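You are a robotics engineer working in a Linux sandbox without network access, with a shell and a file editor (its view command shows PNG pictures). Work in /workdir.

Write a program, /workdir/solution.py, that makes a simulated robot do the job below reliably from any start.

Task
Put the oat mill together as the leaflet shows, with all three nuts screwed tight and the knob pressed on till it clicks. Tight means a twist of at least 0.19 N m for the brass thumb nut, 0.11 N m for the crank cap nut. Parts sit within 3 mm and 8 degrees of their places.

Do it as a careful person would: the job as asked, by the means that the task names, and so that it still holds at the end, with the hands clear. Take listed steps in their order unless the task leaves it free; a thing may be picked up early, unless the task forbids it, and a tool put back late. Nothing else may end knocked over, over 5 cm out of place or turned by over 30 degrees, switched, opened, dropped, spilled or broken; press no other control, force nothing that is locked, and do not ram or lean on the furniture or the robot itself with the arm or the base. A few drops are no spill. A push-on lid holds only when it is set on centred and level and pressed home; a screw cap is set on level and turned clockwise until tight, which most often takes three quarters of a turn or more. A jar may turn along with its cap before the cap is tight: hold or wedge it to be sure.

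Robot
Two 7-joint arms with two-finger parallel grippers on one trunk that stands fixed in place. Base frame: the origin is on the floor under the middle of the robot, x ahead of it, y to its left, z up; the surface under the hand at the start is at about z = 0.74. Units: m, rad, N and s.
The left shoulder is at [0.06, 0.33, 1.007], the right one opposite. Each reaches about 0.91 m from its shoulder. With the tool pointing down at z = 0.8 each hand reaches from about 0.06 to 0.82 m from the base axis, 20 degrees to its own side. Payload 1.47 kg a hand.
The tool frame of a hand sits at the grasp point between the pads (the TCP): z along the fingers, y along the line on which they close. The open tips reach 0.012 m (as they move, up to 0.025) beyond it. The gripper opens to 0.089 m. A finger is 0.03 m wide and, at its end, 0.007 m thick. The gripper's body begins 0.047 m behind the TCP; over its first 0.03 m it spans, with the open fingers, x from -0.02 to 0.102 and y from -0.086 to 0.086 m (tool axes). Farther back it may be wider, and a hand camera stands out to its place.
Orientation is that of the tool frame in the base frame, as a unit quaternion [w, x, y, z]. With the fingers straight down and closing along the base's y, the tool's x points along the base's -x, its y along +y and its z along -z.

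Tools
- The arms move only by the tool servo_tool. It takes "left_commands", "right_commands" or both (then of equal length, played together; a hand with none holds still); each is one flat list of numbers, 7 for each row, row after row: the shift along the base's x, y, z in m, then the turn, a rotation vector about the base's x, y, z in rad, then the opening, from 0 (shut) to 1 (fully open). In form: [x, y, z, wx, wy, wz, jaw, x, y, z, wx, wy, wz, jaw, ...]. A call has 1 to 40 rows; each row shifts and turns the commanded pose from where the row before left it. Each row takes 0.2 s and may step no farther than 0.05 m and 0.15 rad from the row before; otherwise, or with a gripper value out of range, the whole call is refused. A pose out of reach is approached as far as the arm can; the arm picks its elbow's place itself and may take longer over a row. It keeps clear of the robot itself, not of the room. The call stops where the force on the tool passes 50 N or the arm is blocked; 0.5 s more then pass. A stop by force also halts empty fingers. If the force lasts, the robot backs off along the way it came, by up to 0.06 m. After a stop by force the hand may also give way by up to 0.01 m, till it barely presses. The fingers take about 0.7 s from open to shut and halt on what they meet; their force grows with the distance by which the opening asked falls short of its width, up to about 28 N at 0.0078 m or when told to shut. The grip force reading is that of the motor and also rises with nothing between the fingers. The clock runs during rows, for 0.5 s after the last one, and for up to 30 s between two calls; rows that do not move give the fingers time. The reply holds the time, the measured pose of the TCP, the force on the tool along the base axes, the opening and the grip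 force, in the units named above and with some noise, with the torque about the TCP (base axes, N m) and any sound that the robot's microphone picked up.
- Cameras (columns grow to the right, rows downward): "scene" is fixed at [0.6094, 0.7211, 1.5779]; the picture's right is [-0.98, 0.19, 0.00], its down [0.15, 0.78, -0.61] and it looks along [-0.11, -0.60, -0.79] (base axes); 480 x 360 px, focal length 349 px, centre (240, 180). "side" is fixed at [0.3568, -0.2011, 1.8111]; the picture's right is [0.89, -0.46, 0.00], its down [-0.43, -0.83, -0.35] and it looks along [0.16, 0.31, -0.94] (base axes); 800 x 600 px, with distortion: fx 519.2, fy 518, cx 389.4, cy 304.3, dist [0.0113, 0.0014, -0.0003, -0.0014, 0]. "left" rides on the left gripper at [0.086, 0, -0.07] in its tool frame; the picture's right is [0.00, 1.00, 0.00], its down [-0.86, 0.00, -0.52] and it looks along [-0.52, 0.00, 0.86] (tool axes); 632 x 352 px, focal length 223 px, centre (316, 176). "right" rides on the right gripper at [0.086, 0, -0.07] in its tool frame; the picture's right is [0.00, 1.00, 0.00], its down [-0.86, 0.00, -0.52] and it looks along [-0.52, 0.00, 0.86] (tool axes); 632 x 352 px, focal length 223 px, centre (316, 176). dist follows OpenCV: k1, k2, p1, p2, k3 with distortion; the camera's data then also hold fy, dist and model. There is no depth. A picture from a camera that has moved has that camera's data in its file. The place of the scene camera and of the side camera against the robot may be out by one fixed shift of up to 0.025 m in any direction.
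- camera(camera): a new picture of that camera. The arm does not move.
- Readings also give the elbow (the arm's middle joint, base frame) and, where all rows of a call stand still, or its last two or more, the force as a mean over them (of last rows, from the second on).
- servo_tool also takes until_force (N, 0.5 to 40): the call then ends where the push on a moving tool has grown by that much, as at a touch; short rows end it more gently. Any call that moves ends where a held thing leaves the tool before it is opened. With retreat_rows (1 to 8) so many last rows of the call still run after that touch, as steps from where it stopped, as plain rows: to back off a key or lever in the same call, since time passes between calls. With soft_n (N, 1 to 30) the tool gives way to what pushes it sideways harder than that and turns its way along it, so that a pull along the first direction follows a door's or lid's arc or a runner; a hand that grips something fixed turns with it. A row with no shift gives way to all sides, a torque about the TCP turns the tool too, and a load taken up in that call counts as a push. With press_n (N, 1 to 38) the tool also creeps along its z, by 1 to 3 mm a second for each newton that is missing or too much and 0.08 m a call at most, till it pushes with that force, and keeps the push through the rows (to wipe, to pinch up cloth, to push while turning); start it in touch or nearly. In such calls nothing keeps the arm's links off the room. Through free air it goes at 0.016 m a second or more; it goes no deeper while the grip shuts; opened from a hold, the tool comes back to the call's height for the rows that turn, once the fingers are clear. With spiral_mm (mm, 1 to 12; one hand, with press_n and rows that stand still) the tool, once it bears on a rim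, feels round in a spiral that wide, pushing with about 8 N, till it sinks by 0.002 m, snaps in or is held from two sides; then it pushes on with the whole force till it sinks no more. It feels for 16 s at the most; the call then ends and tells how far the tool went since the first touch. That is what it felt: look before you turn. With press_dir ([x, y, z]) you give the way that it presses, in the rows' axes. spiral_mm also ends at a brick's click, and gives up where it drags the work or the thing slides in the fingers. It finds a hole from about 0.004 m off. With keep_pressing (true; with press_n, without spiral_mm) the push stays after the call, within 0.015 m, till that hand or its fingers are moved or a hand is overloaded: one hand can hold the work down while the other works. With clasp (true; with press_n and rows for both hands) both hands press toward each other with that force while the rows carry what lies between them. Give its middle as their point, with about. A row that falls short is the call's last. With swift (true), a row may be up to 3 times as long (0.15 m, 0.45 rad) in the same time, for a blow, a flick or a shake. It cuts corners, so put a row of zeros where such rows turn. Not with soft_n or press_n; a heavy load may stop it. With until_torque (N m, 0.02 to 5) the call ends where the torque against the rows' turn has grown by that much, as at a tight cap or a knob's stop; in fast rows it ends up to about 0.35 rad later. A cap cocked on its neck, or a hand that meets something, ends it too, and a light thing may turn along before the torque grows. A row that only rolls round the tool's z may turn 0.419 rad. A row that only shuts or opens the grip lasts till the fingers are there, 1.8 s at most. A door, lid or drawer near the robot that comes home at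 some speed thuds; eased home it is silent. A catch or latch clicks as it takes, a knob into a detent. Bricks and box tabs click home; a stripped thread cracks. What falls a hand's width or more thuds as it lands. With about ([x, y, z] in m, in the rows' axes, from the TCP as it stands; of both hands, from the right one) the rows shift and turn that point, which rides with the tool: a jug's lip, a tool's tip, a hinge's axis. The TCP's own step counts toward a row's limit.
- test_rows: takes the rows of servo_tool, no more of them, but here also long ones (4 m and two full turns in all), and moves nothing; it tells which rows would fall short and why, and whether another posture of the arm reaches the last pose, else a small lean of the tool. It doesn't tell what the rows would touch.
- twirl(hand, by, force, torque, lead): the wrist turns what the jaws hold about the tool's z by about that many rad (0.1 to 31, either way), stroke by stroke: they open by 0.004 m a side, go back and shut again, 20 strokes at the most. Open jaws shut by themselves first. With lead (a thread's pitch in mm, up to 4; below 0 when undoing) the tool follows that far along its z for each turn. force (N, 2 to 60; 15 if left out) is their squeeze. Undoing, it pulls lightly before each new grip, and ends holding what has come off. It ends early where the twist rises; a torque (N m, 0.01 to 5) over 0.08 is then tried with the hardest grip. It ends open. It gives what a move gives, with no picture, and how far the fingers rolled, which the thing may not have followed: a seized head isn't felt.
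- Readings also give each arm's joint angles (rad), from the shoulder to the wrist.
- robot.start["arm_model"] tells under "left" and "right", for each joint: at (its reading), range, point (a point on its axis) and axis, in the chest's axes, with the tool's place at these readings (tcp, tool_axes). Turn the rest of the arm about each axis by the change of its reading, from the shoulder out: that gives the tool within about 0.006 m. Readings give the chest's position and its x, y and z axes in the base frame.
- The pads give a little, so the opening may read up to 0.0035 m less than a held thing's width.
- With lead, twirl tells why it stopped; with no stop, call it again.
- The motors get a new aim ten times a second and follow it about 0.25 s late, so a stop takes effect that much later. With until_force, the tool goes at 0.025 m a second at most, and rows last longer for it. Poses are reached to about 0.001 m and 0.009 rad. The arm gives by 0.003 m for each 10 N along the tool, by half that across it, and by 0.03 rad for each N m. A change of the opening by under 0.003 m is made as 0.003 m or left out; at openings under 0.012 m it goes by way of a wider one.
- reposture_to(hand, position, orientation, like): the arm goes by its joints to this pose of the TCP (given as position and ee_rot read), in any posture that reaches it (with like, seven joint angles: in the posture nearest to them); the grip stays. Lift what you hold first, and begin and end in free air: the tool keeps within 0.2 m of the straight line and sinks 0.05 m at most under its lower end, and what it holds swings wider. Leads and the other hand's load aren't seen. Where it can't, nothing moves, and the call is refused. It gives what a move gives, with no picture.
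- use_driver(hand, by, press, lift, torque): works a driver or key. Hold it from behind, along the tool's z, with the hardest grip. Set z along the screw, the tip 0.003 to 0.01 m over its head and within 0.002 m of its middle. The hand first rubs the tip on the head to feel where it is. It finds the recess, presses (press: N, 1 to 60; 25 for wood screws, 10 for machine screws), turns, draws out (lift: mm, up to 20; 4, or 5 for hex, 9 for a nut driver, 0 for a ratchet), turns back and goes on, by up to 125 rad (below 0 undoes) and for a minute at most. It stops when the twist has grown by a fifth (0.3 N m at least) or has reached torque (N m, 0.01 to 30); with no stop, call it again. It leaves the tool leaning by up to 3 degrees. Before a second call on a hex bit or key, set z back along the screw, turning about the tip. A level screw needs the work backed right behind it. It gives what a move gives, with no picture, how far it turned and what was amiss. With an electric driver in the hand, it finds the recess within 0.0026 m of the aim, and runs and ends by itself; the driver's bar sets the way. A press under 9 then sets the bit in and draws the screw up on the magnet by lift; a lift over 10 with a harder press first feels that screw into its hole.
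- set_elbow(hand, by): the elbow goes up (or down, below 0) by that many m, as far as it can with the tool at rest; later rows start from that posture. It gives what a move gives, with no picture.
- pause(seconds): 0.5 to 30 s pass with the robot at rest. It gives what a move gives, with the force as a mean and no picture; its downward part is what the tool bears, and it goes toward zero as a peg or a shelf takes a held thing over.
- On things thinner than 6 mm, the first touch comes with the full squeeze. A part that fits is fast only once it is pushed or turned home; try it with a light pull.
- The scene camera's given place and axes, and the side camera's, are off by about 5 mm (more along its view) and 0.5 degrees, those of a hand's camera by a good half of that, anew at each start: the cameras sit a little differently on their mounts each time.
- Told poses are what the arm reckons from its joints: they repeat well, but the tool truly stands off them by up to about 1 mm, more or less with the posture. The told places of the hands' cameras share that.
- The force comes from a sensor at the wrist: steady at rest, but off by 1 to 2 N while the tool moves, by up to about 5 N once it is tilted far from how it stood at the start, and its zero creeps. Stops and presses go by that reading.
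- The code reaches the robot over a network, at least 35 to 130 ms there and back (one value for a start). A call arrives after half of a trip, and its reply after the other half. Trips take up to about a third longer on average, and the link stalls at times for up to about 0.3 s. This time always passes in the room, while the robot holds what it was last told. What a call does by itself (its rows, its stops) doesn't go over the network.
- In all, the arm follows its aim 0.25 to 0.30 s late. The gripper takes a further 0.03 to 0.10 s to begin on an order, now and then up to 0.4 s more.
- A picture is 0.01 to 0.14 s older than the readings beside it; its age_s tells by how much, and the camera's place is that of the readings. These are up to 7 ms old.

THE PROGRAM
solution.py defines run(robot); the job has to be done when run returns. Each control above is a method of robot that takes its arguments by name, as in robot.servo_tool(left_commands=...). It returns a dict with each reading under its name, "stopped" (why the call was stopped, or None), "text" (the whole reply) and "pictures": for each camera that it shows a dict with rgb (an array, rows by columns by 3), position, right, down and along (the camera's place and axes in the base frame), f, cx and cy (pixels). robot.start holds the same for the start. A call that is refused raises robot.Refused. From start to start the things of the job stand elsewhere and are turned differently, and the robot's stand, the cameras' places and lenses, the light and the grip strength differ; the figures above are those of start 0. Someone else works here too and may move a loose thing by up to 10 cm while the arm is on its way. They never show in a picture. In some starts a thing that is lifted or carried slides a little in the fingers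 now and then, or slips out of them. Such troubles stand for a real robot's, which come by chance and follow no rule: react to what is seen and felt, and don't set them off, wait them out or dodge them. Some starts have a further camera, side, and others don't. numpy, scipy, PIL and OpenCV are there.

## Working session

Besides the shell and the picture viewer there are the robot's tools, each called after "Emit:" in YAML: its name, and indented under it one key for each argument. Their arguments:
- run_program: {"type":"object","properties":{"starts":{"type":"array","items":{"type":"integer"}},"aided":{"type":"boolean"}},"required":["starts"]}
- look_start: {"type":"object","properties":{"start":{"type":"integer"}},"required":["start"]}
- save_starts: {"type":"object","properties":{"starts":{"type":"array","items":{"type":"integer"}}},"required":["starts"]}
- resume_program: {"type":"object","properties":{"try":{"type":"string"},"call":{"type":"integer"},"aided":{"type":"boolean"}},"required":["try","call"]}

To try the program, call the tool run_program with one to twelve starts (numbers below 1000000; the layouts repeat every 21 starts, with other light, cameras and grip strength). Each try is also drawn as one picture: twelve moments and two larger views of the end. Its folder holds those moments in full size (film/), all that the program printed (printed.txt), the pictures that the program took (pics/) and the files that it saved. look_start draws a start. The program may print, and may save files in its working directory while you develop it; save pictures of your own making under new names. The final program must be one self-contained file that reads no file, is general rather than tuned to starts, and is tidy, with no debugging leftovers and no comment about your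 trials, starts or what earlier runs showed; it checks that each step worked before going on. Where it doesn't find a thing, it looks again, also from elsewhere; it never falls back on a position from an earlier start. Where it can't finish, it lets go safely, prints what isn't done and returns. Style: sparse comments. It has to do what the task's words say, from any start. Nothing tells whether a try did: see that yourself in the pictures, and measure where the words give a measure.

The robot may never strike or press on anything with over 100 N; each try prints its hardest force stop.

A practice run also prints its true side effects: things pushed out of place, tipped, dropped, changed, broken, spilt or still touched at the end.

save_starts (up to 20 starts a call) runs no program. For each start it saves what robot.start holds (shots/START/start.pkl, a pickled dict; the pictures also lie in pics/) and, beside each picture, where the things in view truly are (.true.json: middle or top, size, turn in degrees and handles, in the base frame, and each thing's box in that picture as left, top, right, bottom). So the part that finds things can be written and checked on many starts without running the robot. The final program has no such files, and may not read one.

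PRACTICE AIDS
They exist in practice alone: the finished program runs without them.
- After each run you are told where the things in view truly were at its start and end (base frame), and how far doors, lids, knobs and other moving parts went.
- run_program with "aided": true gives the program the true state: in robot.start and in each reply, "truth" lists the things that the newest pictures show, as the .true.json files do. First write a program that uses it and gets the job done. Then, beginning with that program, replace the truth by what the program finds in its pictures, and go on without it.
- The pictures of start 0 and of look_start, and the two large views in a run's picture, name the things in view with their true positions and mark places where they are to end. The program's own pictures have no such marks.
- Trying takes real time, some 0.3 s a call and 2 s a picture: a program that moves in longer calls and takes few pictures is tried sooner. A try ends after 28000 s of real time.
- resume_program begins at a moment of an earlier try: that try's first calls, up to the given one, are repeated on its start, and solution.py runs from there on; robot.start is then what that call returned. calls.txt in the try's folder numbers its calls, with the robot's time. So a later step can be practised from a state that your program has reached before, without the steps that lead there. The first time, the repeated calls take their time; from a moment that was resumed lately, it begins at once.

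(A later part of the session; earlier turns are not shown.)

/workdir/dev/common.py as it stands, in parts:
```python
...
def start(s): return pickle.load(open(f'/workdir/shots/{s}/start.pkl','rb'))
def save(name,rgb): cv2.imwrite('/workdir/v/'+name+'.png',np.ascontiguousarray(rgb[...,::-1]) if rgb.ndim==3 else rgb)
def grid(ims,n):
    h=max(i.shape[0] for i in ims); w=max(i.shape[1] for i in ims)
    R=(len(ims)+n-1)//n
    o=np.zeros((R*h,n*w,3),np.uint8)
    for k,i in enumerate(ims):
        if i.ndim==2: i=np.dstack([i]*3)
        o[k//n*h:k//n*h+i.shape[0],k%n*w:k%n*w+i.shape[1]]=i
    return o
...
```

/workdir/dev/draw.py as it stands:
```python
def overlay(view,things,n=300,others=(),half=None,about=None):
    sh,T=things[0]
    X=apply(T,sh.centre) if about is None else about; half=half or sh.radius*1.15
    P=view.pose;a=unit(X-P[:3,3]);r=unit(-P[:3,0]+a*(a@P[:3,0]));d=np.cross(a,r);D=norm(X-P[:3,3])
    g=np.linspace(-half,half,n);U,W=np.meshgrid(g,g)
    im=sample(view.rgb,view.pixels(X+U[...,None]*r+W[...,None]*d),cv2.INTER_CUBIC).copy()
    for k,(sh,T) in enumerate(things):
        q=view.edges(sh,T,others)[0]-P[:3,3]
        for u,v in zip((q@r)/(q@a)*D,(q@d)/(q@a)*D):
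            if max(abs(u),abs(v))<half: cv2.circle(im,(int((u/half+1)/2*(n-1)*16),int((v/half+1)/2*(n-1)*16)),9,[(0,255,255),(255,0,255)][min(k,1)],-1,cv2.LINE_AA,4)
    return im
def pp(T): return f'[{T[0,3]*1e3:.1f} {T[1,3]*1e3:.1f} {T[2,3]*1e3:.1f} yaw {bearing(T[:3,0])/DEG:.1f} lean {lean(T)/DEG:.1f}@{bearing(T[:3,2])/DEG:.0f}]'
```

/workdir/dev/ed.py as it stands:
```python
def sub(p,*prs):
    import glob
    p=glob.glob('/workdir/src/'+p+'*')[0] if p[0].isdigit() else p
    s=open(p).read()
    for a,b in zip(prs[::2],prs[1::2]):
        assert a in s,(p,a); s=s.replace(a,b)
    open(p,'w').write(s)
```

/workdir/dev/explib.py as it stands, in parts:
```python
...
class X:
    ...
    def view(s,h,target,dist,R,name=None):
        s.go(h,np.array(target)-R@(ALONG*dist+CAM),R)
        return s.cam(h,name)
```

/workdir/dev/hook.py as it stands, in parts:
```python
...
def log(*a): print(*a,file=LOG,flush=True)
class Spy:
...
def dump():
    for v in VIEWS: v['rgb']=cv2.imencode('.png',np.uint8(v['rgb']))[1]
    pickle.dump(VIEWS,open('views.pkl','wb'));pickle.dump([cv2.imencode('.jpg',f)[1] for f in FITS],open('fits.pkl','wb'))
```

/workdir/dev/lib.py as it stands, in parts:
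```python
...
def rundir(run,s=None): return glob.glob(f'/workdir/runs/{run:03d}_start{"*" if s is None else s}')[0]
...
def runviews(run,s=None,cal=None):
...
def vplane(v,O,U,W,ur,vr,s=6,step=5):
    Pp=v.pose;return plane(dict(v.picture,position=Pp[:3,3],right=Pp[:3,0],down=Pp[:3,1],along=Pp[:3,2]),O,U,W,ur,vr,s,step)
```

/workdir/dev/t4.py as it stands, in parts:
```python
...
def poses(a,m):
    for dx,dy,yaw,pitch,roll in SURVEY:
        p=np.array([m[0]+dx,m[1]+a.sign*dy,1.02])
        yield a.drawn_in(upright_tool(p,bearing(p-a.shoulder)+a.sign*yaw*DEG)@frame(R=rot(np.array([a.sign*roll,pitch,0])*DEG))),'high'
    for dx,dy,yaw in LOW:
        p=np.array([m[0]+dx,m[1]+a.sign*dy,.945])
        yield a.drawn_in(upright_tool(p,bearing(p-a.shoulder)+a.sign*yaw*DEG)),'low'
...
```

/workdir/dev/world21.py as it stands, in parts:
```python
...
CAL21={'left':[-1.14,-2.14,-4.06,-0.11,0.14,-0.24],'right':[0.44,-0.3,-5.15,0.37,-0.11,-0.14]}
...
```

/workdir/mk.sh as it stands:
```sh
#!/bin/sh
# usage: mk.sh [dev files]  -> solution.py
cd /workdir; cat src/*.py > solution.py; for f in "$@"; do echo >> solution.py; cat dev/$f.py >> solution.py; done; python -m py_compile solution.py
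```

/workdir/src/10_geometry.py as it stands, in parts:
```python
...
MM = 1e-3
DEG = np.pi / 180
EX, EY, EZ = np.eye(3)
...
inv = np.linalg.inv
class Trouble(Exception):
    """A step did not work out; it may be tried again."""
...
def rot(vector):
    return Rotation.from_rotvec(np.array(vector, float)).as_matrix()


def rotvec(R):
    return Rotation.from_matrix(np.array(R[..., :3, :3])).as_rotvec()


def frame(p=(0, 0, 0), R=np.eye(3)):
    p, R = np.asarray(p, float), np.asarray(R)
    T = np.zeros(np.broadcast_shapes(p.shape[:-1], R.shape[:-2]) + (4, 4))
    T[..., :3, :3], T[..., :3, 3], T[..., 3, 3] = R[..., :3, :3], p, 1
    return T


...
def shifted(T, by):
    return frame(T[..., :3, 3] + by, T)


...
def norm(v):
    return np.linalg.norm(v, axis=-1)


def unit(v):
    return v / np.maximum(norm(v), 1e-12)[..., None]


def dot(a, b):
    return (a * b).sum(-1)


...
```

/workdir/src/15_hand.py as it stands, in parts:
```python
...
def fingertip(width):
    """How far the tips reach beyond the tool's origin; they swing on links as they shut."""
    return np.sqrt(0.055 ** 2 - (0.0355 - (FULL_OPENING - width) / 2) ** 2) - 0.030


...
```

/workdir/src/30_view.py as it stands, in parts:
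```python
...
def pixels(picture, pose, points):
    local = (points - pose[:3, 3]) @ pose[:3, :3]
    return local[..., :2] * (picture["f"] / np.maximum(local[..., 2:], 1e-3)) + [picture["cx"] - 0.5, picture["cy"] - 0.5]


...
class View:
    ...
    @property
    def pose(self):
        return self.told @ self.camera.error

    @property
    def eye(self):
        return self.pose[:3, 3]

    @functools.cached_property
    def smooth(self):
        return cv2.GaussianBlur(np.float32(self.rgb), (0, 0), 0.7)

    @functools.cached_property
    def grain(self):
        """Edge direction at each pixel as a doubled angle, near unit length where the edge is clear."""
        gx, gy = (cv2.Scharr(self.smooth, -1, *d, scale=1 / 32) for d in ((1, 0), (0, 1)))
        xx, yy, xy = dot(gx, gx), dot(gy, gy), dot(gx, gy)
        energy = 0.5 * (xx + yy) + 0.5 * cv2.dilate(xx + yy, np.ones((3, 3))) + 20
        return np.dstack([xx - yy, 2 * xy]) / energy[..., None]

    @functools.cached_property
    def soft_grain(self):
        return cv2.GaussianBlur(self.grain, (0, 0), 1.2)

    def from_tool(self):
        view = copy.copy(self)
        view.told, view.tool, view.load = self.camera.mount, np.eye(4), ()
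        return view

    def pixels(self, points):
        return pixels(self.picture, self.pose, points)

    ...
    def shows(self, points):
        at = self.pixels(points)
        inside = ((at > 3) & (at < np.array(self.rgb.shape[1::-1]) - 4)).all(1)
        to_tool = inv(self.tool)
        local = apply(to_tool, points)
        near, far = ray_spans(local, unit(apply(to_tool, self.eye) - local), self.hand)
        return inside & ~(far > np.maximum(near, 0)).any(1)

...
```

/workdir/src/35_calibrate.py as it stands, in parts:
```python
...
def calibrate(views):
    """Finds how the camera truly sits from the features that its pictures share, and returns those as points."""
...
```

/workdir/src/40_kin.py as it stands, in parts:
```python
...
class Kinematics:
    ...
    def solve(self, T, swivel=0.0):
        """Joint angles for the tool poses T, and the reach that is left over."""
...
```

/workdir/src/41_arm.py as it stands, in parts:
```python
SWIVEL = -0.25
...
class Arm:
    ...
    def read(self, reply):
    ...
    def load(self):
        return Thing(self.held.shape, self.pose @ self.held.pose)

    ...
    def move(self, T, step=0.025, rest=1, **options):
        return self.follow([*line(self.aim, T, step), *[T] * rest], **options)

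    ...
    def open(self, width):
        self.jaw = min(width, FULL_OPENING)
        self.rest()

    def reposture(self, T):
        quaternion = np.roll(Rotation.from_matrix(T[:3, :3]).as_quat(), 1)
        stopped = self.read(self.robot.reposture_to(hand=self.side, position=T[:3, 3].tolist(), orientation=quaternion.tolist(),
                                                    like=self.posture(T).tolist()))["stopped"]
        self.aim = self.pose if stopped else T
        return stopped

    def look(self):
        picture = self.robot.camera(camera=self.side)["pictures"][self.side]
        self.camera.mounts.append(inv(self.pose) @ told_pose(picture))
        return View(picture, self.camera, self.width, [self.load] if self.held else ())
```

View /workdir/v/a.png

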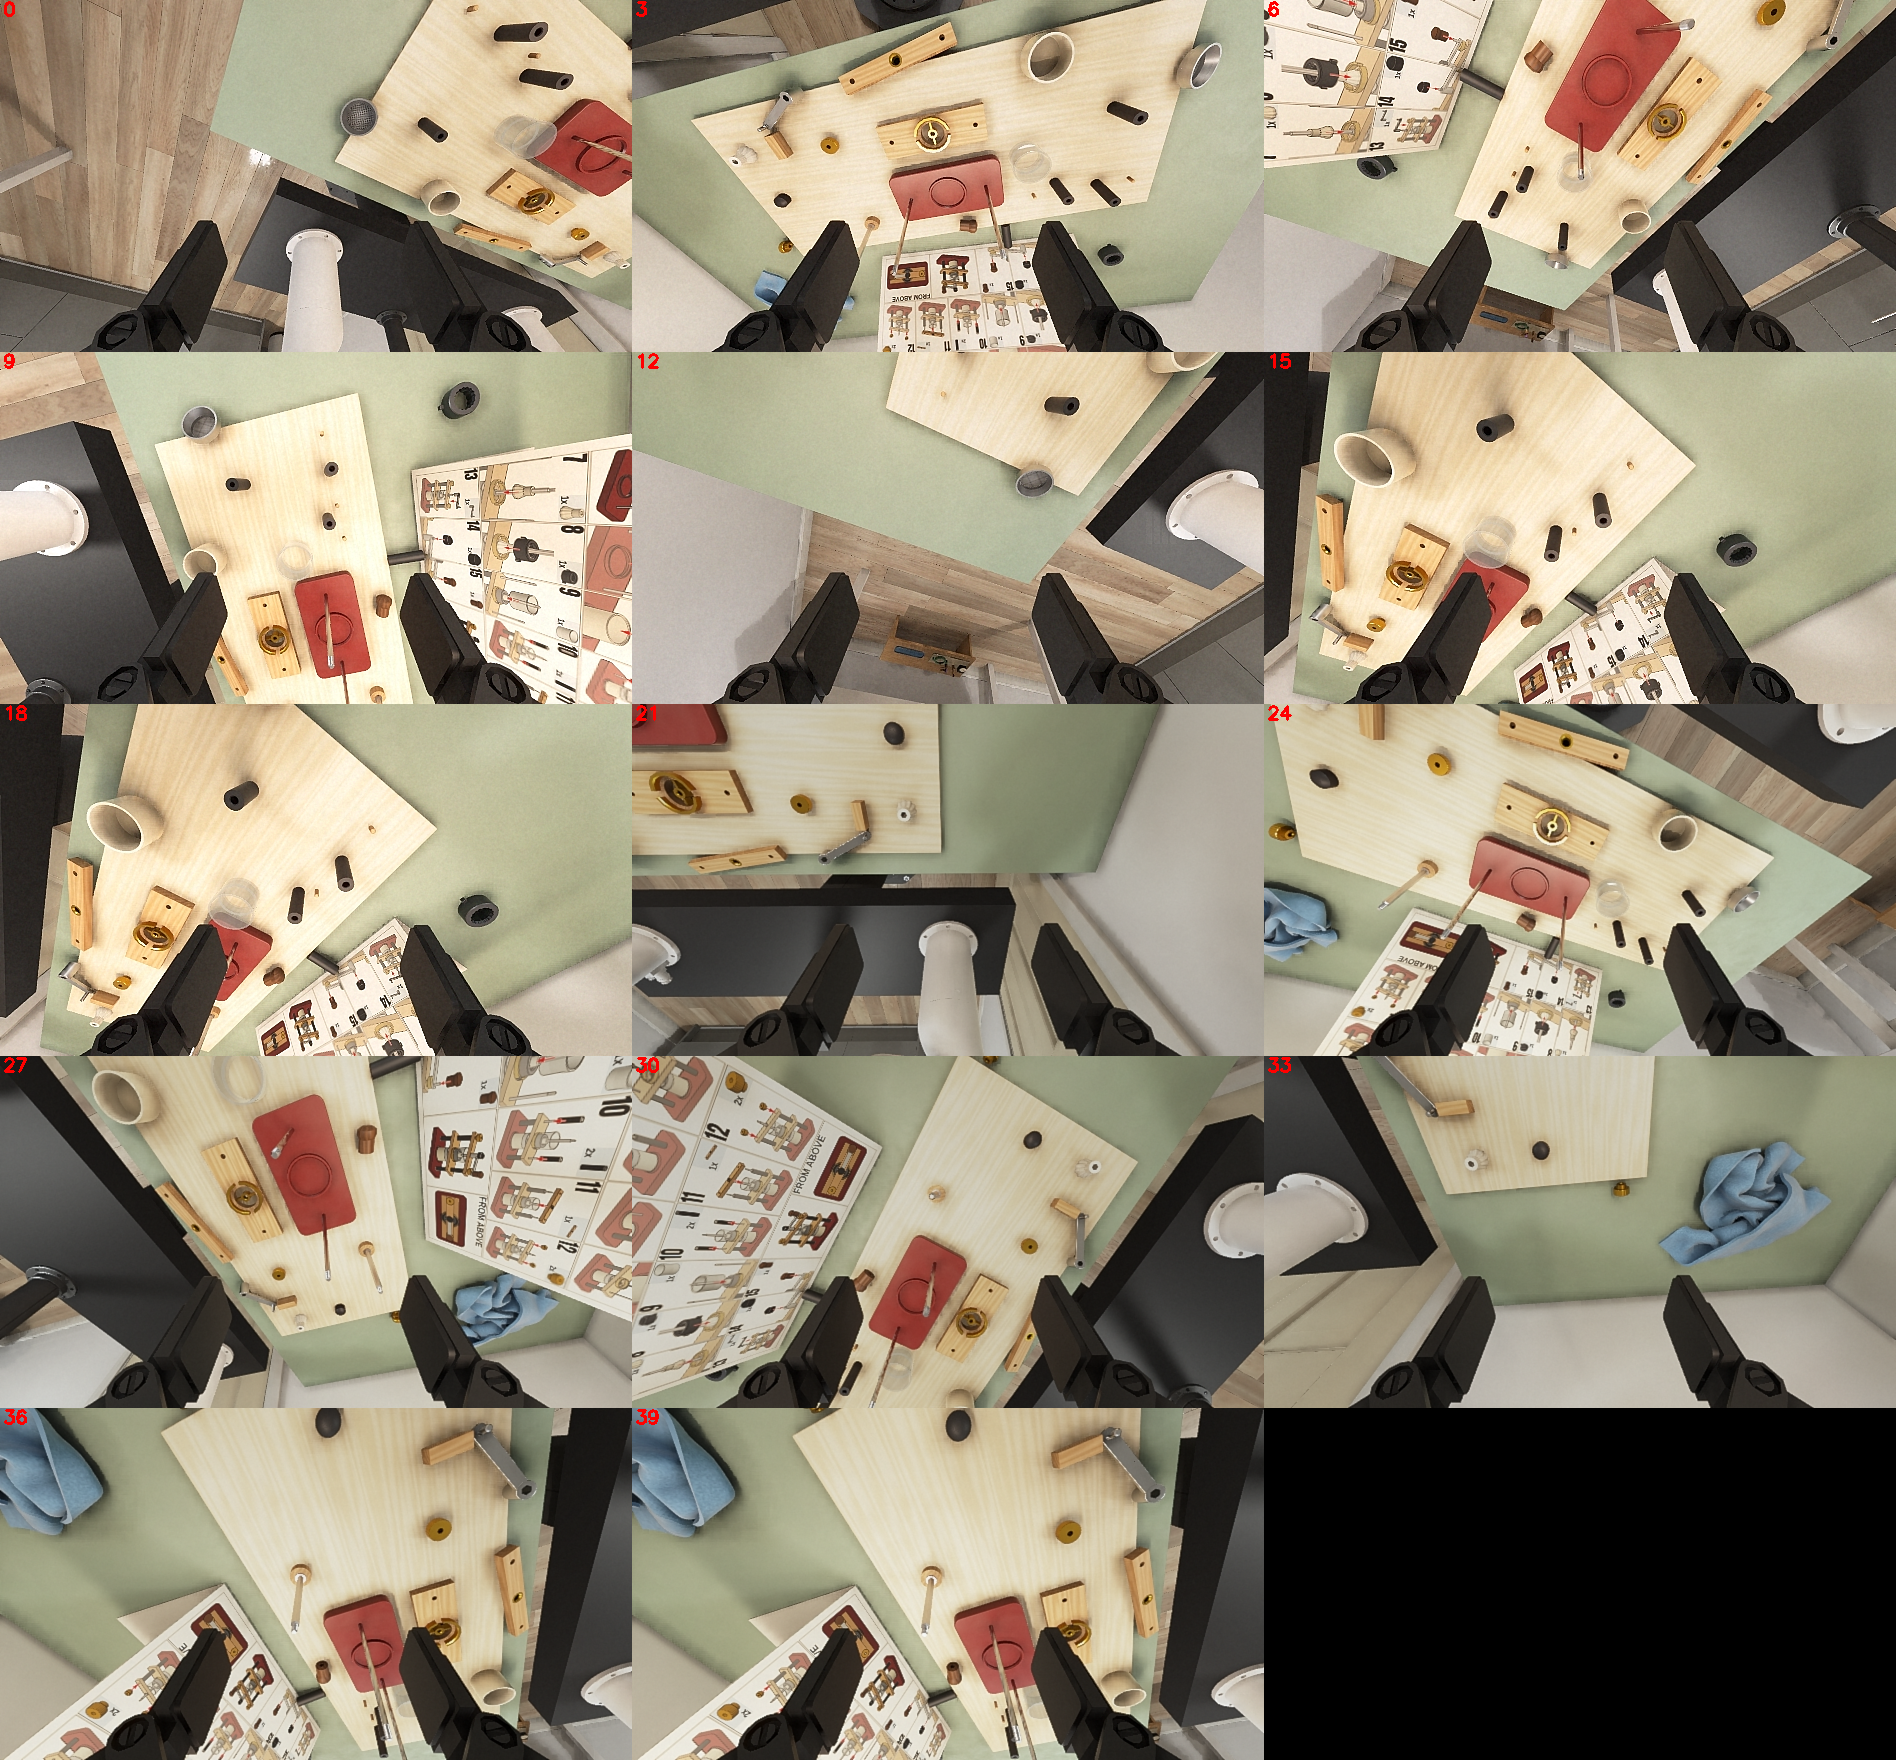

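```bash
cd /workdir/dev && grep -c "def rays" ../src/30_view.py; cat > q.py <<'EOF'
from lib import *
OUT={};ims=[]
for s in range(12):
    V,C=runviews(18,s);o=[];Pc=[]
    for h in C:
        r=[]
        for sel in(lambda v:v.tag=='high',lambda v:1):
            C[h].error=np.eye(4);t=time.time();p=calibrate([v for v in V if v.side==h and sel(v)]);E=C[h].error;r.append(np.r_[E[:3,3]*1e3,rotvec(E)/DEG])
            z=p[:,2];o.append(round(np.median(z[abs(z-.749)<.002])*1e3,2))
        o+=[(r[0]-r[1]).round(2),len(p)];Pc.append(p);OUT[s,h]=r[1]
    print(s,*o,round(time.time()-t,1));p=OUT[s]=np.concatenate(Pc)
    p=p[(p[:,2]>.72)&(p[:,2]<1.1)&(abs(p[:,1])<.7)&(p[:,0]>.15)&(p[:,0]<1.2)]
    im=np.full((263,351,3),255,np.uint8);im[0]=im[:,0]=0
    im[np.int32((1.2-p[:,0])*250),np.int32((.7-p[:,1])*250)]=cv2.applyColorMap(np.uint8(((p[:,2]-.73)/.12*255).clip(0,255))[None],cv2.COLORMAP_JET)[0,:,::-1]*.8
    ims.append(im)
save('a',grid(ims,4))
pickle.dump(OUT,open('cal18.pkl','wb'))
EOF
python q.py
```

```text
1
0 749.24 749.83 [-0.24  0.62  0.14  0.06  0.05 -0.06] 3002 749.43 749.02 [-0.12  0.24  0.36  0.    0.01  0.  ] 2234 2.1
1 749.29 749.41 [-0.81  0.36  0.11  0.02  0.07 -0.04] 1919 749.38 749.22 [-0.07  0.05 -0.04  0.    0.01 -0.02] 2943 3.3
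2 749.84 748.94 [ 0.03 -0.08 -0.01 -0.02 -0.02  0.02] 2044 749.23 749.54 [-0.02 -0.02  0.01 -0.    0.01  0.01] 3049 2.9
3 748.96 749.39 [-0.23  0.13 -0.07  0.02  0.03 -0.  ] 3273 749.06 749.3 [ 0.66 -0.52  0.28  0.01 -0.08  0.01] 2442 3.2
4 749.45 749.87 [-2.14 -4.88  3.64 -0.45  0.08  0.27] 1324 749.43 749.43 [ 0.25 -0.08  0.07 -0.   -0.03 -0.02] 2251 2.0
5 749.75 749.52 [ 0.62  0.17  0.03 -0.   -0.04 -0.08] 2149 749.96 749.45 [ 0.38 -0.07  0.36  0.03 -0.02 -0.05] 1894 1.6
6 749.95 749.44 [ 0.49  0.15 -0.1   0.02 -0.06 -0.02] 1494 749.35 749.14 [-1.17  0.3   0.35  0.07  0.13  0.04] 1917 2.0
7 748.32 749.58 [-0.09  0.29 -0.07  0.06  0.02 -0.07] 2888 748.89 749.2 [-0.23  0.11  0.18  0.01  0.03 -0.02] 2252 2.4
8 749.92 749.83 [ 0.21 -0.05 -0.   -0.01 -0.02 -0.02] 2441 749.09 748.79 [-0.55  0.06 -0.13 -0.03  0.07  0.02] 3024 2.3
9 749.22 749.47 [ 0.51  0.09 -0.08  0.   -0.05  0.01] 2468 748.44 749.12 [ 0.28  0.   -0.07  0.01 -0.03 -0.02] 2838 3.4
10 748.18 749.57 [-0.61  0.19 -0.19  0.    0.06  0.01] 1312 749.62 749.45 [-0.77  0.23 -0.27 -0.03  0.08  0.02] 2933 2.3
11 749.57 749.52 [-0.29  0.21  0.84  0.08  0.02  0.03] 1800 748.74 748.79 [ 0.1   0.23 -0.    0.04 -0.01  0.01] 1919 2.8solution:552: RuntimeWarning: invalid value encountered in divide
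```

```bash
cd /workdir
cat > src/35_calibrate.py <<'EOF'


def features(view):
    """Directions in the camera's frame and unit descriptors of the picture's marked spots."""
    sift = cv2.SIFT_create(1500, contrastThreshold=0.015, enable_precise_upscale=True)
    keys, descriptors = sift.detectAndCompute(cv2.cvtColor(view.rgb, cv2.COLOR_RGB2GRAY), cv2.erode(view.free, np.ones((13, 13))))
    if not keys:
        return np.zeros((0, 3)), np.zeros((0, 128), np.float32)
    return view.rays(np.array([key.pt for key in keys])) @ view.pose[:3, :3], unit(np.sqrt(descriptors))


def matches(views, found, slack):
    """Pairs of features that look alike and whose rays miss each other by less than slack pixels."""
    pairs, rays = [], []
    for i, j in itertools.combinations([k for k, entry in enumerate(found) if len(entry[0]) > 2], 2):
        a, b = views[i].pose, views[j].pose
        u, v = found[i][0] @ a[:3, :3].T, found[j][0] @ b[:3, :3].T
        miss = np.float32(unit(np.cross((b - a)[:3, 3], u))) @ np.float32(v.T)
        alike = np.where(abs(miss) < slack / views[i].picture["f"], found[i][1] @ found[j][1].T, 0)
        rows, best = np.arange(len(u)), alike.argmax(1)
        first, mutual = alike[rows, best], alike.argmax(0)[best] == rows
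        alike[rows, best] = 0
        good = mutual & (first > 0.88) & (1 - first < 0.6 * (1 - alike.max(1)))
        pairs += [(i, j)] * good.sum()
        rays.append(np.stack([found[i][0][good], found[j][0][best[good]]], 1))
    return np.array(pairs), np.concatenate(rays)


def calibrate(views):
    """Finds how the camera truly sits from the features that its pictures share, and returns those as points."""
    camera, told = views[0].camera, np.array([view.told for view in views])
    found = [features(view) for view in views]

    def error(x):
        return frame(x[:3] * MM, rot(x[3:] * DEG))

    def sights(x):
        T = (told @ error(x))[pairs]
        return T[:, 0, :3, 3], T[:, 1, :3, 3], *np.einsum("nkij,nkj->kni", T[..., :3, :3], rays)

    def misses(x):
        a, b, u, v = sights(x)
        first, second = np.cross(b - a, u), np.cross(b - a, v)
        return views[0].picture["f"] * dot(first, v) / np.hypot(norm(first), norm(second))

    x = np.zeros(6)
    for slack, scale in ((12, 1.5), (4, 0.4), (2, 0.2)):
        pairs, rays = matches(views, found, slack)
        if len(pairs) < 100:
            raise Trouble("the pictures have too little in common")
        x = least_squares(misses, x, loss="cauchy", f_scale=scale, x_scale=[1, 1, 1, 0.1, 0.1, 0.1]).x
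        camera.error = error(x)
    a, b, u, v = sights(x)
    normal = np.cross(u, v)
    depth = dot(np.cross(b - a, v), normal) / np.maximum(dot(normal, normal), 1e-9)
    return (a + depth[:, None] * u)[(abs(misses(x)) < 0.4) & (norm(normal) > 0.2) & (depth > 0.05)]
EOF
cd dev && python - <<'EOF'
from ed import sub
sub('30','''    def from_tool(self):''','''    @functools.cached_property
    def free(self):
        """Mask of the pixels that the fingers leave free."""
        height, width = self.rgb.shape[:2]
        shown = self.shows(self.eye + self.rays(np.mgrid[2:width:4, 2:height:4].T.reshape(-1, 2)))
        return cv2.resize(np.uint8(shown).reshape(len(range(2, height, 4)), -1), (width, height))

    def from_tool(self):''')
EOF
cat > q.py <<'EOF'
from lib import *
OUT={};ims=[]
for s in range(12):
    V,C=runviews(18,s);o=[];Pc=[]
    for h in C:
        r=[]
        for sel in(lambda v:v.tag=='high',lambda v:1):
            C[h].error=np.eye(4);t=time.time();p=calibrate([v for v in V if v.side==h and sel(v)]);E=C[h].error;r.append(np.r_[E[:3,3]*1e3,rotvec(E)/DEG])
            z=p[:,2];o.append(round(np.median(z[abs(z-.749)<.002])*1e3,2))
        o+=[(r[0]-r[1]).round(2),len(p)];Pc.append(p);OUT[s,h]=r[1]
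    print(s,*o,round(time.time()-t,1));p=OUT[s]=np.concatenate(Pc)
    p=p[(p[:,2]>.72)&(p[:,2]<1.1)&(abs(p[:,1])<.7)&(p[:,0]>.15)&(p[:,0]<1.2)]
    im=np.full((263,351,3),255,np.uint8);im[0]=im[:,0]=0
    im[np.int32((1.2-p[:,0])*250),np.int32((.7-p[:,1])*250)]=cv2.applyColorMap(np.uint8(((p[:,2]-.73)/.12*255).clip(0,255))[None],cv2.COLORMAP_JET)[0,:,::-1]*.8
    ims.append(im)
save('a',grid(ims,4))
pickle.dump(OUT,open('cal18.pkl','wb'))
EOF
timeout 550 python q.py
```

```text
solution:571: RuntimeWarning: invalid value encountered in divide
Traceback (most recent call last):
  File "/workdir/dev/q.py", line 8, in <module>
    C[h].error=np.eye(4);t=time.time();p=calibrate([v for v in V if v.side==h and sel(v)]);E=C[h].error;r.append(np.r_[E[:3,3]*1e3,rotvec(E)/DEG])
                                         ~~~~~~~~~^^^^^^^^^^^^^^^^^^^^^^^^^^^^^^^^^^^^^^^^
  File "solution", line 578, in calibrate
ValueError: Residuals are not finite in the initial point.
```

```bash
cd /workdir/dev && grep servo ../runs/018_start0/log.txt | head -9 | cut -c1-230; python - <<'EOF'
from ed import sub
sub('35','''        u, v = found[i][0] @''','''        if norm((b - a)[:3, 3]) < 0.02:
            continue
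        u, v = found[i][0] @''')
EOF
timeout 550 python q.py
```

```text
  #30 47s l servo 10 [  0.  20. -75.]  -> [634.2 490.3 944.8] F [ 0.1 -0.2  0.1] w88.7  
  #32 49s l servo 7 [   0. -140.    0.]  -> [634.1 349.5 945. ] F [ 0.2 -0.1  0. ] w88.7  
  #34 54s l servo 23 [0. 0. 0.]  -> [633.  349.1 944.8] F [ 0.  -0.2  0.3] w88.7 {'left hand out of reach, approached as far as the arm can': 'row 19 (row 19: joint 7 at its end (1 is at the shoulder); short by 0.001 m and 0.087 r
  #36 55s l servo 8 [-120.  120.    0.]  -> [628.9 353.5 944.3] F [ 0.1 -0.1  0.3] w88.7 {'left hand out of reach, approached as far as the arm can': 'row 1 (row 1: joint 7 at its end (1 is at the shoulder); short by 0.017 m and 0
  #38 56s l servo 17 [ -10. -140.    0.]  -> [628.9 353.7 944.3] F [ 0.  -0.3  0.2] w88.7 {'left hand out of reach, approached as far as the arm can': 'row 1 (row 1: joint 7 at its end (1 is at the shoulder); short by 0.009 m and 
  #40 57s l servo 18 [-20. -40.   0.]  -> [628.9 353.6 944.3] F [ 0.  -0.3  0.3] w88.7 {'left hand out of reach, approached as far as the arm can': 'row 1 (row 1: joint 7 at its end (1 is at the shoulder); short by 0.003 m and 0.1
  #42 61s l servo 10 [ -20. -150.    0.]  -> [609.6 205.8 943.4] F [ 0.2 -0.2  0.1] w88.7  
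  #44 66s l servo 22 [ 0. 20.  0.]  -> [609.2 226.8 943.5] F [ 0.3 -0.3  0.1] w88.7  
  #46 68s l servo 5 [ 0.  0. 80.]  -> [ 609.1  226.8 1023.8] F [-0.1 -0.2  0.1] w88.7  
0 749.31 749.31 [ 0.09  0.56  0.04  0.05 -0.   -0.05] 6013 749.29 749.13 [ 0.14  0.45  0.27  0.05 -0.03  0.03] 4319 3.2
1 749.67 749.58 [-1.01  0.39  0.16  0.03  0.11 -0.01] 3869 749.03 749.1 [-0.16  0.07  0.03  0.01  0.03 -0.01] 6638 5.6
2 750.17 749.63 [ 0.15 -0.45 -0.07 -0.06 -0.04  0.03] 3826 749.0 748.95 [ 0.26  0.23 -0.01  0.02 -0.03  0.  ] 6752 4.4
3 748.92 748.88 [-0.54  0.4  -0.06  0.04  0.07 -0.01] 6132 748.87 748.9 [ 0.36 -0.32  0.24  0.02 -0.04  0.01] 6687 5.4
4 749.31 749.18 [-0.68 -2.37  2.51 -0.11  0.01  0.13] 3734 749.3 749.15 [-0.06 -0.08  0.22  0.01  0.01  0.  ] 4839 3.1
5 749.53 749.26 [ 0.24 -0.14 -0.03 -0.03 -0.   -0.08] 5361 749.61 749.53 [ 0.19 -0.14  0.31  0.01 -0.01 -0.03] 3480 2.4
6 749.47 749.24 [ 0.5   0.22 -0.22  0.02 -0.06 -0.01] 2639 748.88 748.87 [-0.8   0.24 -0.01  0.03  0.08  0.03] 3486 3.0
7 748.83 749.31 [-0.62  0.55 -0.    0.07  0.08 -0.06] 5707 748.99 749.07 [-0.16  0.19  0.34  0.05  0.02  0.  ] 5171 4.6
8 749.56 749.46 [ 0.14  0.05 -0.09 -0.01 -0.01 -0.02] 4394 748.85 748.73 [-0.15  0.19 -0.07 -0.01  0.01  0.01] 6008 4.6
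9 749.16 749.45 [ 0.23  0.27 -0.06  0.02 -0.02  0.01] 4430 748.88 748.92 [ 0.25 -0.1   0.15  0.   -0.02 -0.01] 7292 6.4
10 748.92 749.53 [ 0.96  0.04  0.18  0.01 -0.12  0.  ] 2463 749.07 749.02 [-0.51  0.21 -0.34 -0.02  0.05  0.03] 4765 3.1
11 749.11 749.24 [ 0.46 -0.09  0.51  0.05 -0.06  0.02] 3195 749.18 749.09 [ 0.09 -0.12  0.12  0.01 -0.   -0.  ] 4580 3.9
```

```bash
cd /workdir/dev && cat > q.py <<'EOF'
from lib import *
CAL=pickle.load(open('cal18.pkl','rb'))
exec(open('t4.py').read())
class R: pass
for s,h in((4,'left'),(1,'left'),(6,'right'),(0,'left')):
    V,C=runviews(18,s,{h:CAL[s,h]});V=[v for v in V if v.side==h][:15]
    r=R();r.start=start(s);a=Arm(r,h);m=np.array([float(x) for x in [l for l in open(rundir(18,s)+'/log.txt') if l[0]=='['][0].strip('[]\n').split()])
    Ts=[T for T,_ in poses(a,m)][:15]
    F=[features(v) for v in V];pairs,rays=matches(V,F,4);P0=np.array([v.pose for v in V])
    def res(x):
        T=(P0@frame(R=rot(x.reshape(-1,3)*DEG)))[pairs];a,b=T[:,0,:3,3],T[:,1,:3,3];u,v=np.einsum("nkij,nkj->kni",T[...,:3,:3],rays)
        f,g=np.cross(b-a,u),np.cross(b-a,v);return np.r_[223*dot(f,v)/np.hypot(norm(f),norm(g)),x]
    x0=np.zeros(3*len(V));r=least_squares(res,x0,loss='cauchy',f_scale=.3)
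    print(s,h,CAL[s,h].round(2),np.median(abs(res(x0))).round(3),np.median(abs(r.fun)).round(3))
    print(' rot',norm(r.x.reshape(-1,3)).round(2));print(' age',np.round([v.picture['age_s'] for v in V],2));print(' n',np.bincount(pairs.ravel()))
    print(' off aim deg',np.round([norm(rotvec(T@inv(v.tool)))/DEG for T,v in zip(Ts,V)],2))
EOF
python q.py
```

```text
4 left [ 1.11  1.83  0.63  0.32 -0.67  0.41] 0.577 0.392
 rot [0.17 0.32 0.31 0.27 0.28 0.25 0.27 0.2  0.53 0.15 0.29 0.26 0.35 0.41 0.4 ]
 age [0.1  0.1  0.1  0.08 0.1  0.1  0.09 0.1  0.11 0.1  0.09 0.1  0.1  0.11 0.1 ]
 n [ 619  924  665 1071 1070  956 1001  628 1135 1100 1050  502  443  425  737]
 off aim deg [0.48 0.6  0.32 0.42 0.57 0.36 0.24 0.4  0.45 0.46 0.33 0.44 0.35 0.32 0.33]
1 left [-1.13 -1.76  2.62 -0.31 -0.28  0.42] 0.465 0.373
 rot [0.19 0.18 0.26 0.29 0.26 0.18 0.23 0.15 0.35 0.17 0.11 0.08 0.22 0.26 0.19]
 age [0.12 0.13 0.12 0.13 0.11 0.14 0.12 0.14 0.11 0.14 0.12 0.12 0.12 0.13 0.11]
 n [397 780 562 865 734 813 658 437 870 872 847 335 329 344 487]
 off aim deg [0.58 0.79 0.76 0.74 0.58 0.54 0.35 0.61 0.5  0.34 0.45 0.37 0.35 0.27 0.71]
6 right [ 1.07 -1.16  1.51 -0.03 -0.06  0.21] 0.325 0.24
 rot [0.18 0.13 0.16 0.19 0.16 0.14 0.16 0.07 0.11 0.15 0.1  0.05 0.25 0.07 0.2 ]
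 age [0.04 0.04 0.05 0.02 0.01 0.04 0.02 0.02 0.02 0.03 0.03 0.02 0.02 0.04 0.04]
 n [246 571 646 742 842 667 812 351 798 931 994 392 231 269 486]
 off aim deg [0.17 0.17 0.42 0.39 0.34 0.17 0.37 0.19 0.21 0.23 0.21 0.32 0.14 0.29 0.26]
0 left [ 1.35  1.17  1.04  0.21  0.21 -0.19] 0.358 0.29
 rot [0.3  0.12 0.15 0.2  0.14 0.1  0.14 0.18 0.09 0.14 0.15 0.13 0.13 0.17 0.18]
 age [0.12 0.1  0.12 0.11 0.12 0.11 0.12 0.09 0.11 0.1  0.11 0.11 0.1  0.1  0.09]
 n [ 613 1047  498 1259 1150  928  987  567 1151 1127 1030  490  459  380  490]
 off aim deg [0.24 0.24 0.08 0.32 0.21 0.29 0.14 0.23 0.15 0.2  0.16 0.24 0.06 0.22 0.09]
```

```bash
cd /workdir/dev && cat > t5.py <<'EOF'

def run(robot):
    robot=Spy(robot);A=[Arm(robot,h) for h in('left','right')]
    for a in A: a.reposture(a.parking)
    m=np.array([.68,.09,.76]);a=A[0]
    def series():
        a.look();a.look()
        for k in range(3): a.read(robot.pause(seconds=.5));a.look()
    for T,tag in list(poses(a,m))[:13]:
        a.reposture(T);series()
    for d in([0,-.05,0],[-.05,0,0],[0,0,-.05]):
        a.move(shifted(a.aim,d));series()
    dump()
EOF
cd .. && ./mk.sh draw hook t4 t5
```

```text
(no output)
```

Emit:
run_program:
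  starts: [4]

```text
start 4: the program ran to its end; ended at 106 s after 146 calls; force stops 0; side effects: none; picture: runs/019_start4/film.png
truly, at the start (base frame, m): flour cup middle [0.668, 0.445, 0.767], turned -160.0 degrees; flour sieve middle [0.58, 0.3, 0.758], turned 174.0 degrees; spacer post middle [0.646, -0.063, 0.777], turned 141.0 degrees; spacer post middle [0.595, 0.434, 0.777], turned -69.0 degrees; spacer post middle [0.732, 0.35, 0.777], turned -90.0 degrees; spacer post middle [0.529, 0.415, 0.777], turned 132.0 degrees; burr deck middle [0.575, 0.09, 0.759], turned -90.0 degrees; mill axle middle [0.732, -0.075, 0.806], turned -90.0 degrees; cone burr middle [0.578, -0.28, 0.759], turned 147.0 degrees; ring burr middle [0.795, 0.171, 0.76], turned -98.0 degrees; mill hopper middle [0.669, 0.26, 0.77], turned -81.0 degrees; mill bridge middle [0.503, 0.09, 0.755], turned -90.0 degrees; mill crank middle [0.543, -0.087, 0.761], turned -147.0 degrees; brass thumb nut middle [0.506, 0.215, 0.757], turned 65.0 degrees; brass thumb nut middle [0.781, -0.184, 0.757], turned 21.0 degrees; crank cap nut middle [0.642, -0.215, 0.758], turned -90.0 degrees
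truly, at the end (base frame, m): flour cup middle [0.668, 0.445, 0.767], turned -160.0 degrees; flour sieve middle [0.58, 0.3, 0.758], turned 174.0 degrees; spacer post middle [0.646, -0.063, 0.777], turned 141.0 degrees; spacer post middle [0.595, 0.434, 0.777], turned -69.0 degrees; spacer post middle [0.732, 0.35, 0.777], turned -90.0 degrees; spacer post middle [0.529, 0.415, 0.777], turned 132.0 degrees; burr deck middle [0.575, 0.09, 0.759], turned -90.0 degrees; mill axle middle [0.732, -0.075, 0.806], turned -90.0 degrees; cone burr middle [0.578, -0.28, 0.759], turned 147.0 degrees; ring burr middle [0.795, 0.171, 0.76], turned -98.0 degrees; mill hopper middle [0.669, 0.26, 0.77], turned -81.0 degrees; mill bridge middle [0.503, 0.09, 0.755], turned -90.0 degrees; mill crank middle [0.543, -0.087, 0.761], turned -147.0 degrees; brass thumb nut middle [0.506, 0.215, 0.757], turned 65.0 degrees; brass thumb nut middle [0.781, -0.184, 0.757], turned 21.0 degrees; crank cap nut middle [0.642, -0.215, 0.758], turned -90.0 degrees
```

```bash
cd /workdir/dev && cat > q.py <<'EOF'
from lib import *
V,C=runviews(19,4);A=[];B=[]
g=lambda v:cv2.cvtColor(v.rgb,cv2.COLOR_RGB2GRAY)
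for k in range(0,len(V),5):
    ref=V[k+4];p=cv2.goodFeaturesToTrack(g(ref),200,.02,8,mask=cv2.erode(ref.free,np.ones((21,21))))[:,0]
    r=ref.rays(p);X=ref.eye+r*((.76-ref.eye[2])/r[:,2]).clip(.1,.6)[:,None];a=[];b=[]
    for v in V[k:k+4]:
        q=cv2.calcOpticalFlowPyrLK(g(ref),g(v),p,None)[0]
        a.append(np.median(norm(q-v.pixels(X))));b.append(np.median(norm(q-p)))
    A.append(a);B.append(b)
print('unexplained px',np.mean(A[:13],0),np.max(A[:13],0),np.mean(A[13:],0));print('motion px',np.mean(B[:13],0),np.mean(B[13:],0))
for k in range(5):
    C['left'].error=np.eye(4);p=calibrate(V[k:65:5]);E=C['left'].error;print(np.r_[E[:3,3]*1e3,rotvec(E)/DEG].round(2),len(p))
EOF
python q.py
```

```text
unexplained px [0.4028 0.2745 0.1828 0.1539] [0.7438 0.6453 0.3777 0.4119] [0.2435 0.4769 0.2571 0.35  ]
motion px [0.5591 0.3724 0.1767 0.15  ] [0.2535 0.4573 0.2543 0.3498]
[ 0.57 -0.28  3.07  0.24 -0.71  0.67] 1813
[ 0.31 -0.37  2.54  0.17 -0.68  0.64] 1722
[ 0.4  -0.7   3.12  0.16 -0.7   0.62] 1926
[ 0.22 -0.78  3.42  0.19 -0.68  0.64] 1916
[ 0.29 -0.6   3.54  0.23 -0.69  0.62] 1760
```

```bash
cd /workdir/dev && cat > q.py <<'EOF'
from lib import *
CAL=pickle.load(open('cal18.pkl','rb'))
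class R: pass
for s,h in((4,'left'),(1,'left'),(6,'right'),(0,'left'),(10,'left')):
    V,C=runviews(18,s,{h:CAL[s,h]});V=[v for v in V if v.side==h][:15]
    r=R();r.start=start(s);a=Arm(r,h);K=a.kinematics
    tool=np.array([v.tool for v in V]);q=K.solve(tool,SWIVEL)[0];told=np.array([v.told for v in V])
    F=[features(v) for v in V];pairs,rays0=matches(V,F,4)
    def miss(P,rays=rays0):
        T=P[pairs];a,b=T[:,0,:3,3],T[:,1,:3,3];u,v=np.einsum("nkij,nkj->kni",T[...,:3,:3],rays)
        f,g=np.cross(b-a,u),np.cross(b-a,v);return 223*dot(f,v)/np.hypot(norm(f),norm(g))
    E=lambda x:frame(x[:3]*MM,rot(x[3:6]*DEG))
    def lens(x):
        u=rays0[...,:2]/rays0[...,2:]-x[:2]/223;u=u*(1+x[2]/223+x[3]*.01*dot(u,u)[...,None]);return unit(np.dstack([u,np.ones(u.shape[:2])]))
    M={'plain':(0,lambda x:miss(told@E(x))),'lens':(4,lambda x:miss(told@E(x),lens(x[6:]))),
       'world':(3,lambda x:miss(frame(told[:,:3,3],rot(x[6:]*DEG)@told[:,:3,:3])@E(x))),
       'joints':(6,lambda x:np.r_[miss(K.tool(q+np.r_[x[6:],0]*DEG)@inv(K.tool(q))@told@E(x)),np.tile(x[6:]*.3,10)])}
    print(s,h,V[0].picture['f'],[k for k in V[0].picture if k in('dist','fy')])
    for n,(k,f) in M.items():
        r=least_squares(f,np.r_[CAL[s,h],np.zeros(k)],loss='cauchy',f_scale=.3);print('  ',n,np.median(abs(r.fun)).round(3),r.x.round(2))
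EOF
python q.py
```

```text
4 left 223.3 []
   plain 0.515 [ 1.1   0.04  3.02  0.28 -0.73  0.56]
   lens 0.513 [ 1.1   0.08  3.01  0.28 -0.62  0.55  0.57 -0.    0.23 -0.13]
   world 0.507 [ 0.97 -0.06  3.37  0.31 -0.74  0.56 -0.15 -0.19 -0.  ]
   joints 0.396 [ 0.96  0.95  1.02  0.24 -0.72  0.46 -0.    0.21  0.24 -0.16 -0.1   0.16]
1 left 223.3 []
   plain 0.45 [-1.83 -1.45  2.68 -0.28 -0.21  0.41]
   lens 0.443 [-1.61 -0.96  1.31 -0.47 -0.13  0.42  0.53  1.03 -0.92  0.04]
   world 0.451 [-1.65 -1.36  2.55 -0.28 -0.17  0.34 -0.06 -0.03 -0.17]
   joints 0.429 [-2.02 -2.35  3.83 -0.27 -0.19  0.44 -0.   -0.05  0.22  0.2  -0.04 -0.28]
6 right 223.3 []
   plain 0.324 [ 0.68 -0.99  1.5  -0.   -0.03  0.26]
   lens 0.315 [ 1.01 -1.1   1.42  0.04  0.02  0.26  0.47 -0.2  -0.04 -0.11]
   world 0.3 [ 0.65 -1.09  1.56 -0.02  0.06  0.15 -0.01  0.08 -0.18]
   joints 0.239 [ 0.88 -1.23  1.54 -0.01 -0.04  0.27 -0.   -0.11 -0.1   0.08  0.07 -0.01]
0 left 223.3 []
   plain 0.36 [ 1.37  1.52  1.06  0.24  0.21 -0.23]
   lens 0.357 [ 1.34  1.36  1.56  0.24  0.19 -0.23 -0.16 -0.07  0.24  0.09]
   world 0.342 [ 1.31  1.37  1.09  0.23  0.18 -0.18 -0.11  0.04  0.06]
   joints 0.322 [ 1.31  0.88  1.73  0.21  0.2  -0.18  0.   -0.01 -0.01  0.11  0.07 -0.12]
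10 left 223.3 []
   plain 0.379 [ 1.18  1.11 -2.66 -0.13  0.02  0.05]
   lens 0.382 [ 0.88  0.9  -2.74 -0.12  0.    0.05 -0.28 -0.2  -0.11  0.04]
   world 0.374 [ 0.97  1.17 -2.65 -0.1  -0.03  0.12 -0.06 -0.13  0.15]
   joints 0.354 [ 1.12  1.31 -3.03 -0.12  0.    0.07 -0.    0.03 -0.01 -0.1   0.04  0.05]
```

```bash
cd /workdir/dev && cat > q.py <<'EOF'
from lib import *
exec(open('world21.py').read())
V,C=runviews(9,21,CAL21);J=[v for v in V if v.tag=='jaw'];print([round(v.width*1e3,1) for v in J])
ims=[]
for v in (J[0],J[7],J[3]):
    w=v.width/2;t=fingertip(v.width);u=v.from_tool()
    u.picture=dict(u.picture,rgb=np.uint8(255*(u.rgb/255.)**.5))
    ims+=[vplane(u,[0,w,t],EX,EZ,(-25,25),(-50,10),7),vplane(u,[.015,w,t],EY,EZ,(-20,30),(-50,10),7)]
ims.append(cv2.resize(np.uint8(255*(J[0].rgb[200:305,390:478]/255.)**.5),None,fx=4,fy=4,interpolation=cv2.INTER_CUBIC))
M=np.mean([v.rgb for v in V if v.side=='left' and v.width>.088],0)
ims.append(cv2.resize(np.uint8(255*(M[200:305,390:478]/255.)**.5),None,fx=4,fy=4,interpolation=cv2.INTER_CUBIC))
save('a',grid(ims,4))
EOF
python q.py
```

```text
[88.8, 69.9, 54.1, 40.0, 26.0, 17.9, 8.0, 88.8, 69.9, 54.1, 40.0, 26.0, 17.9, 8.0]
```

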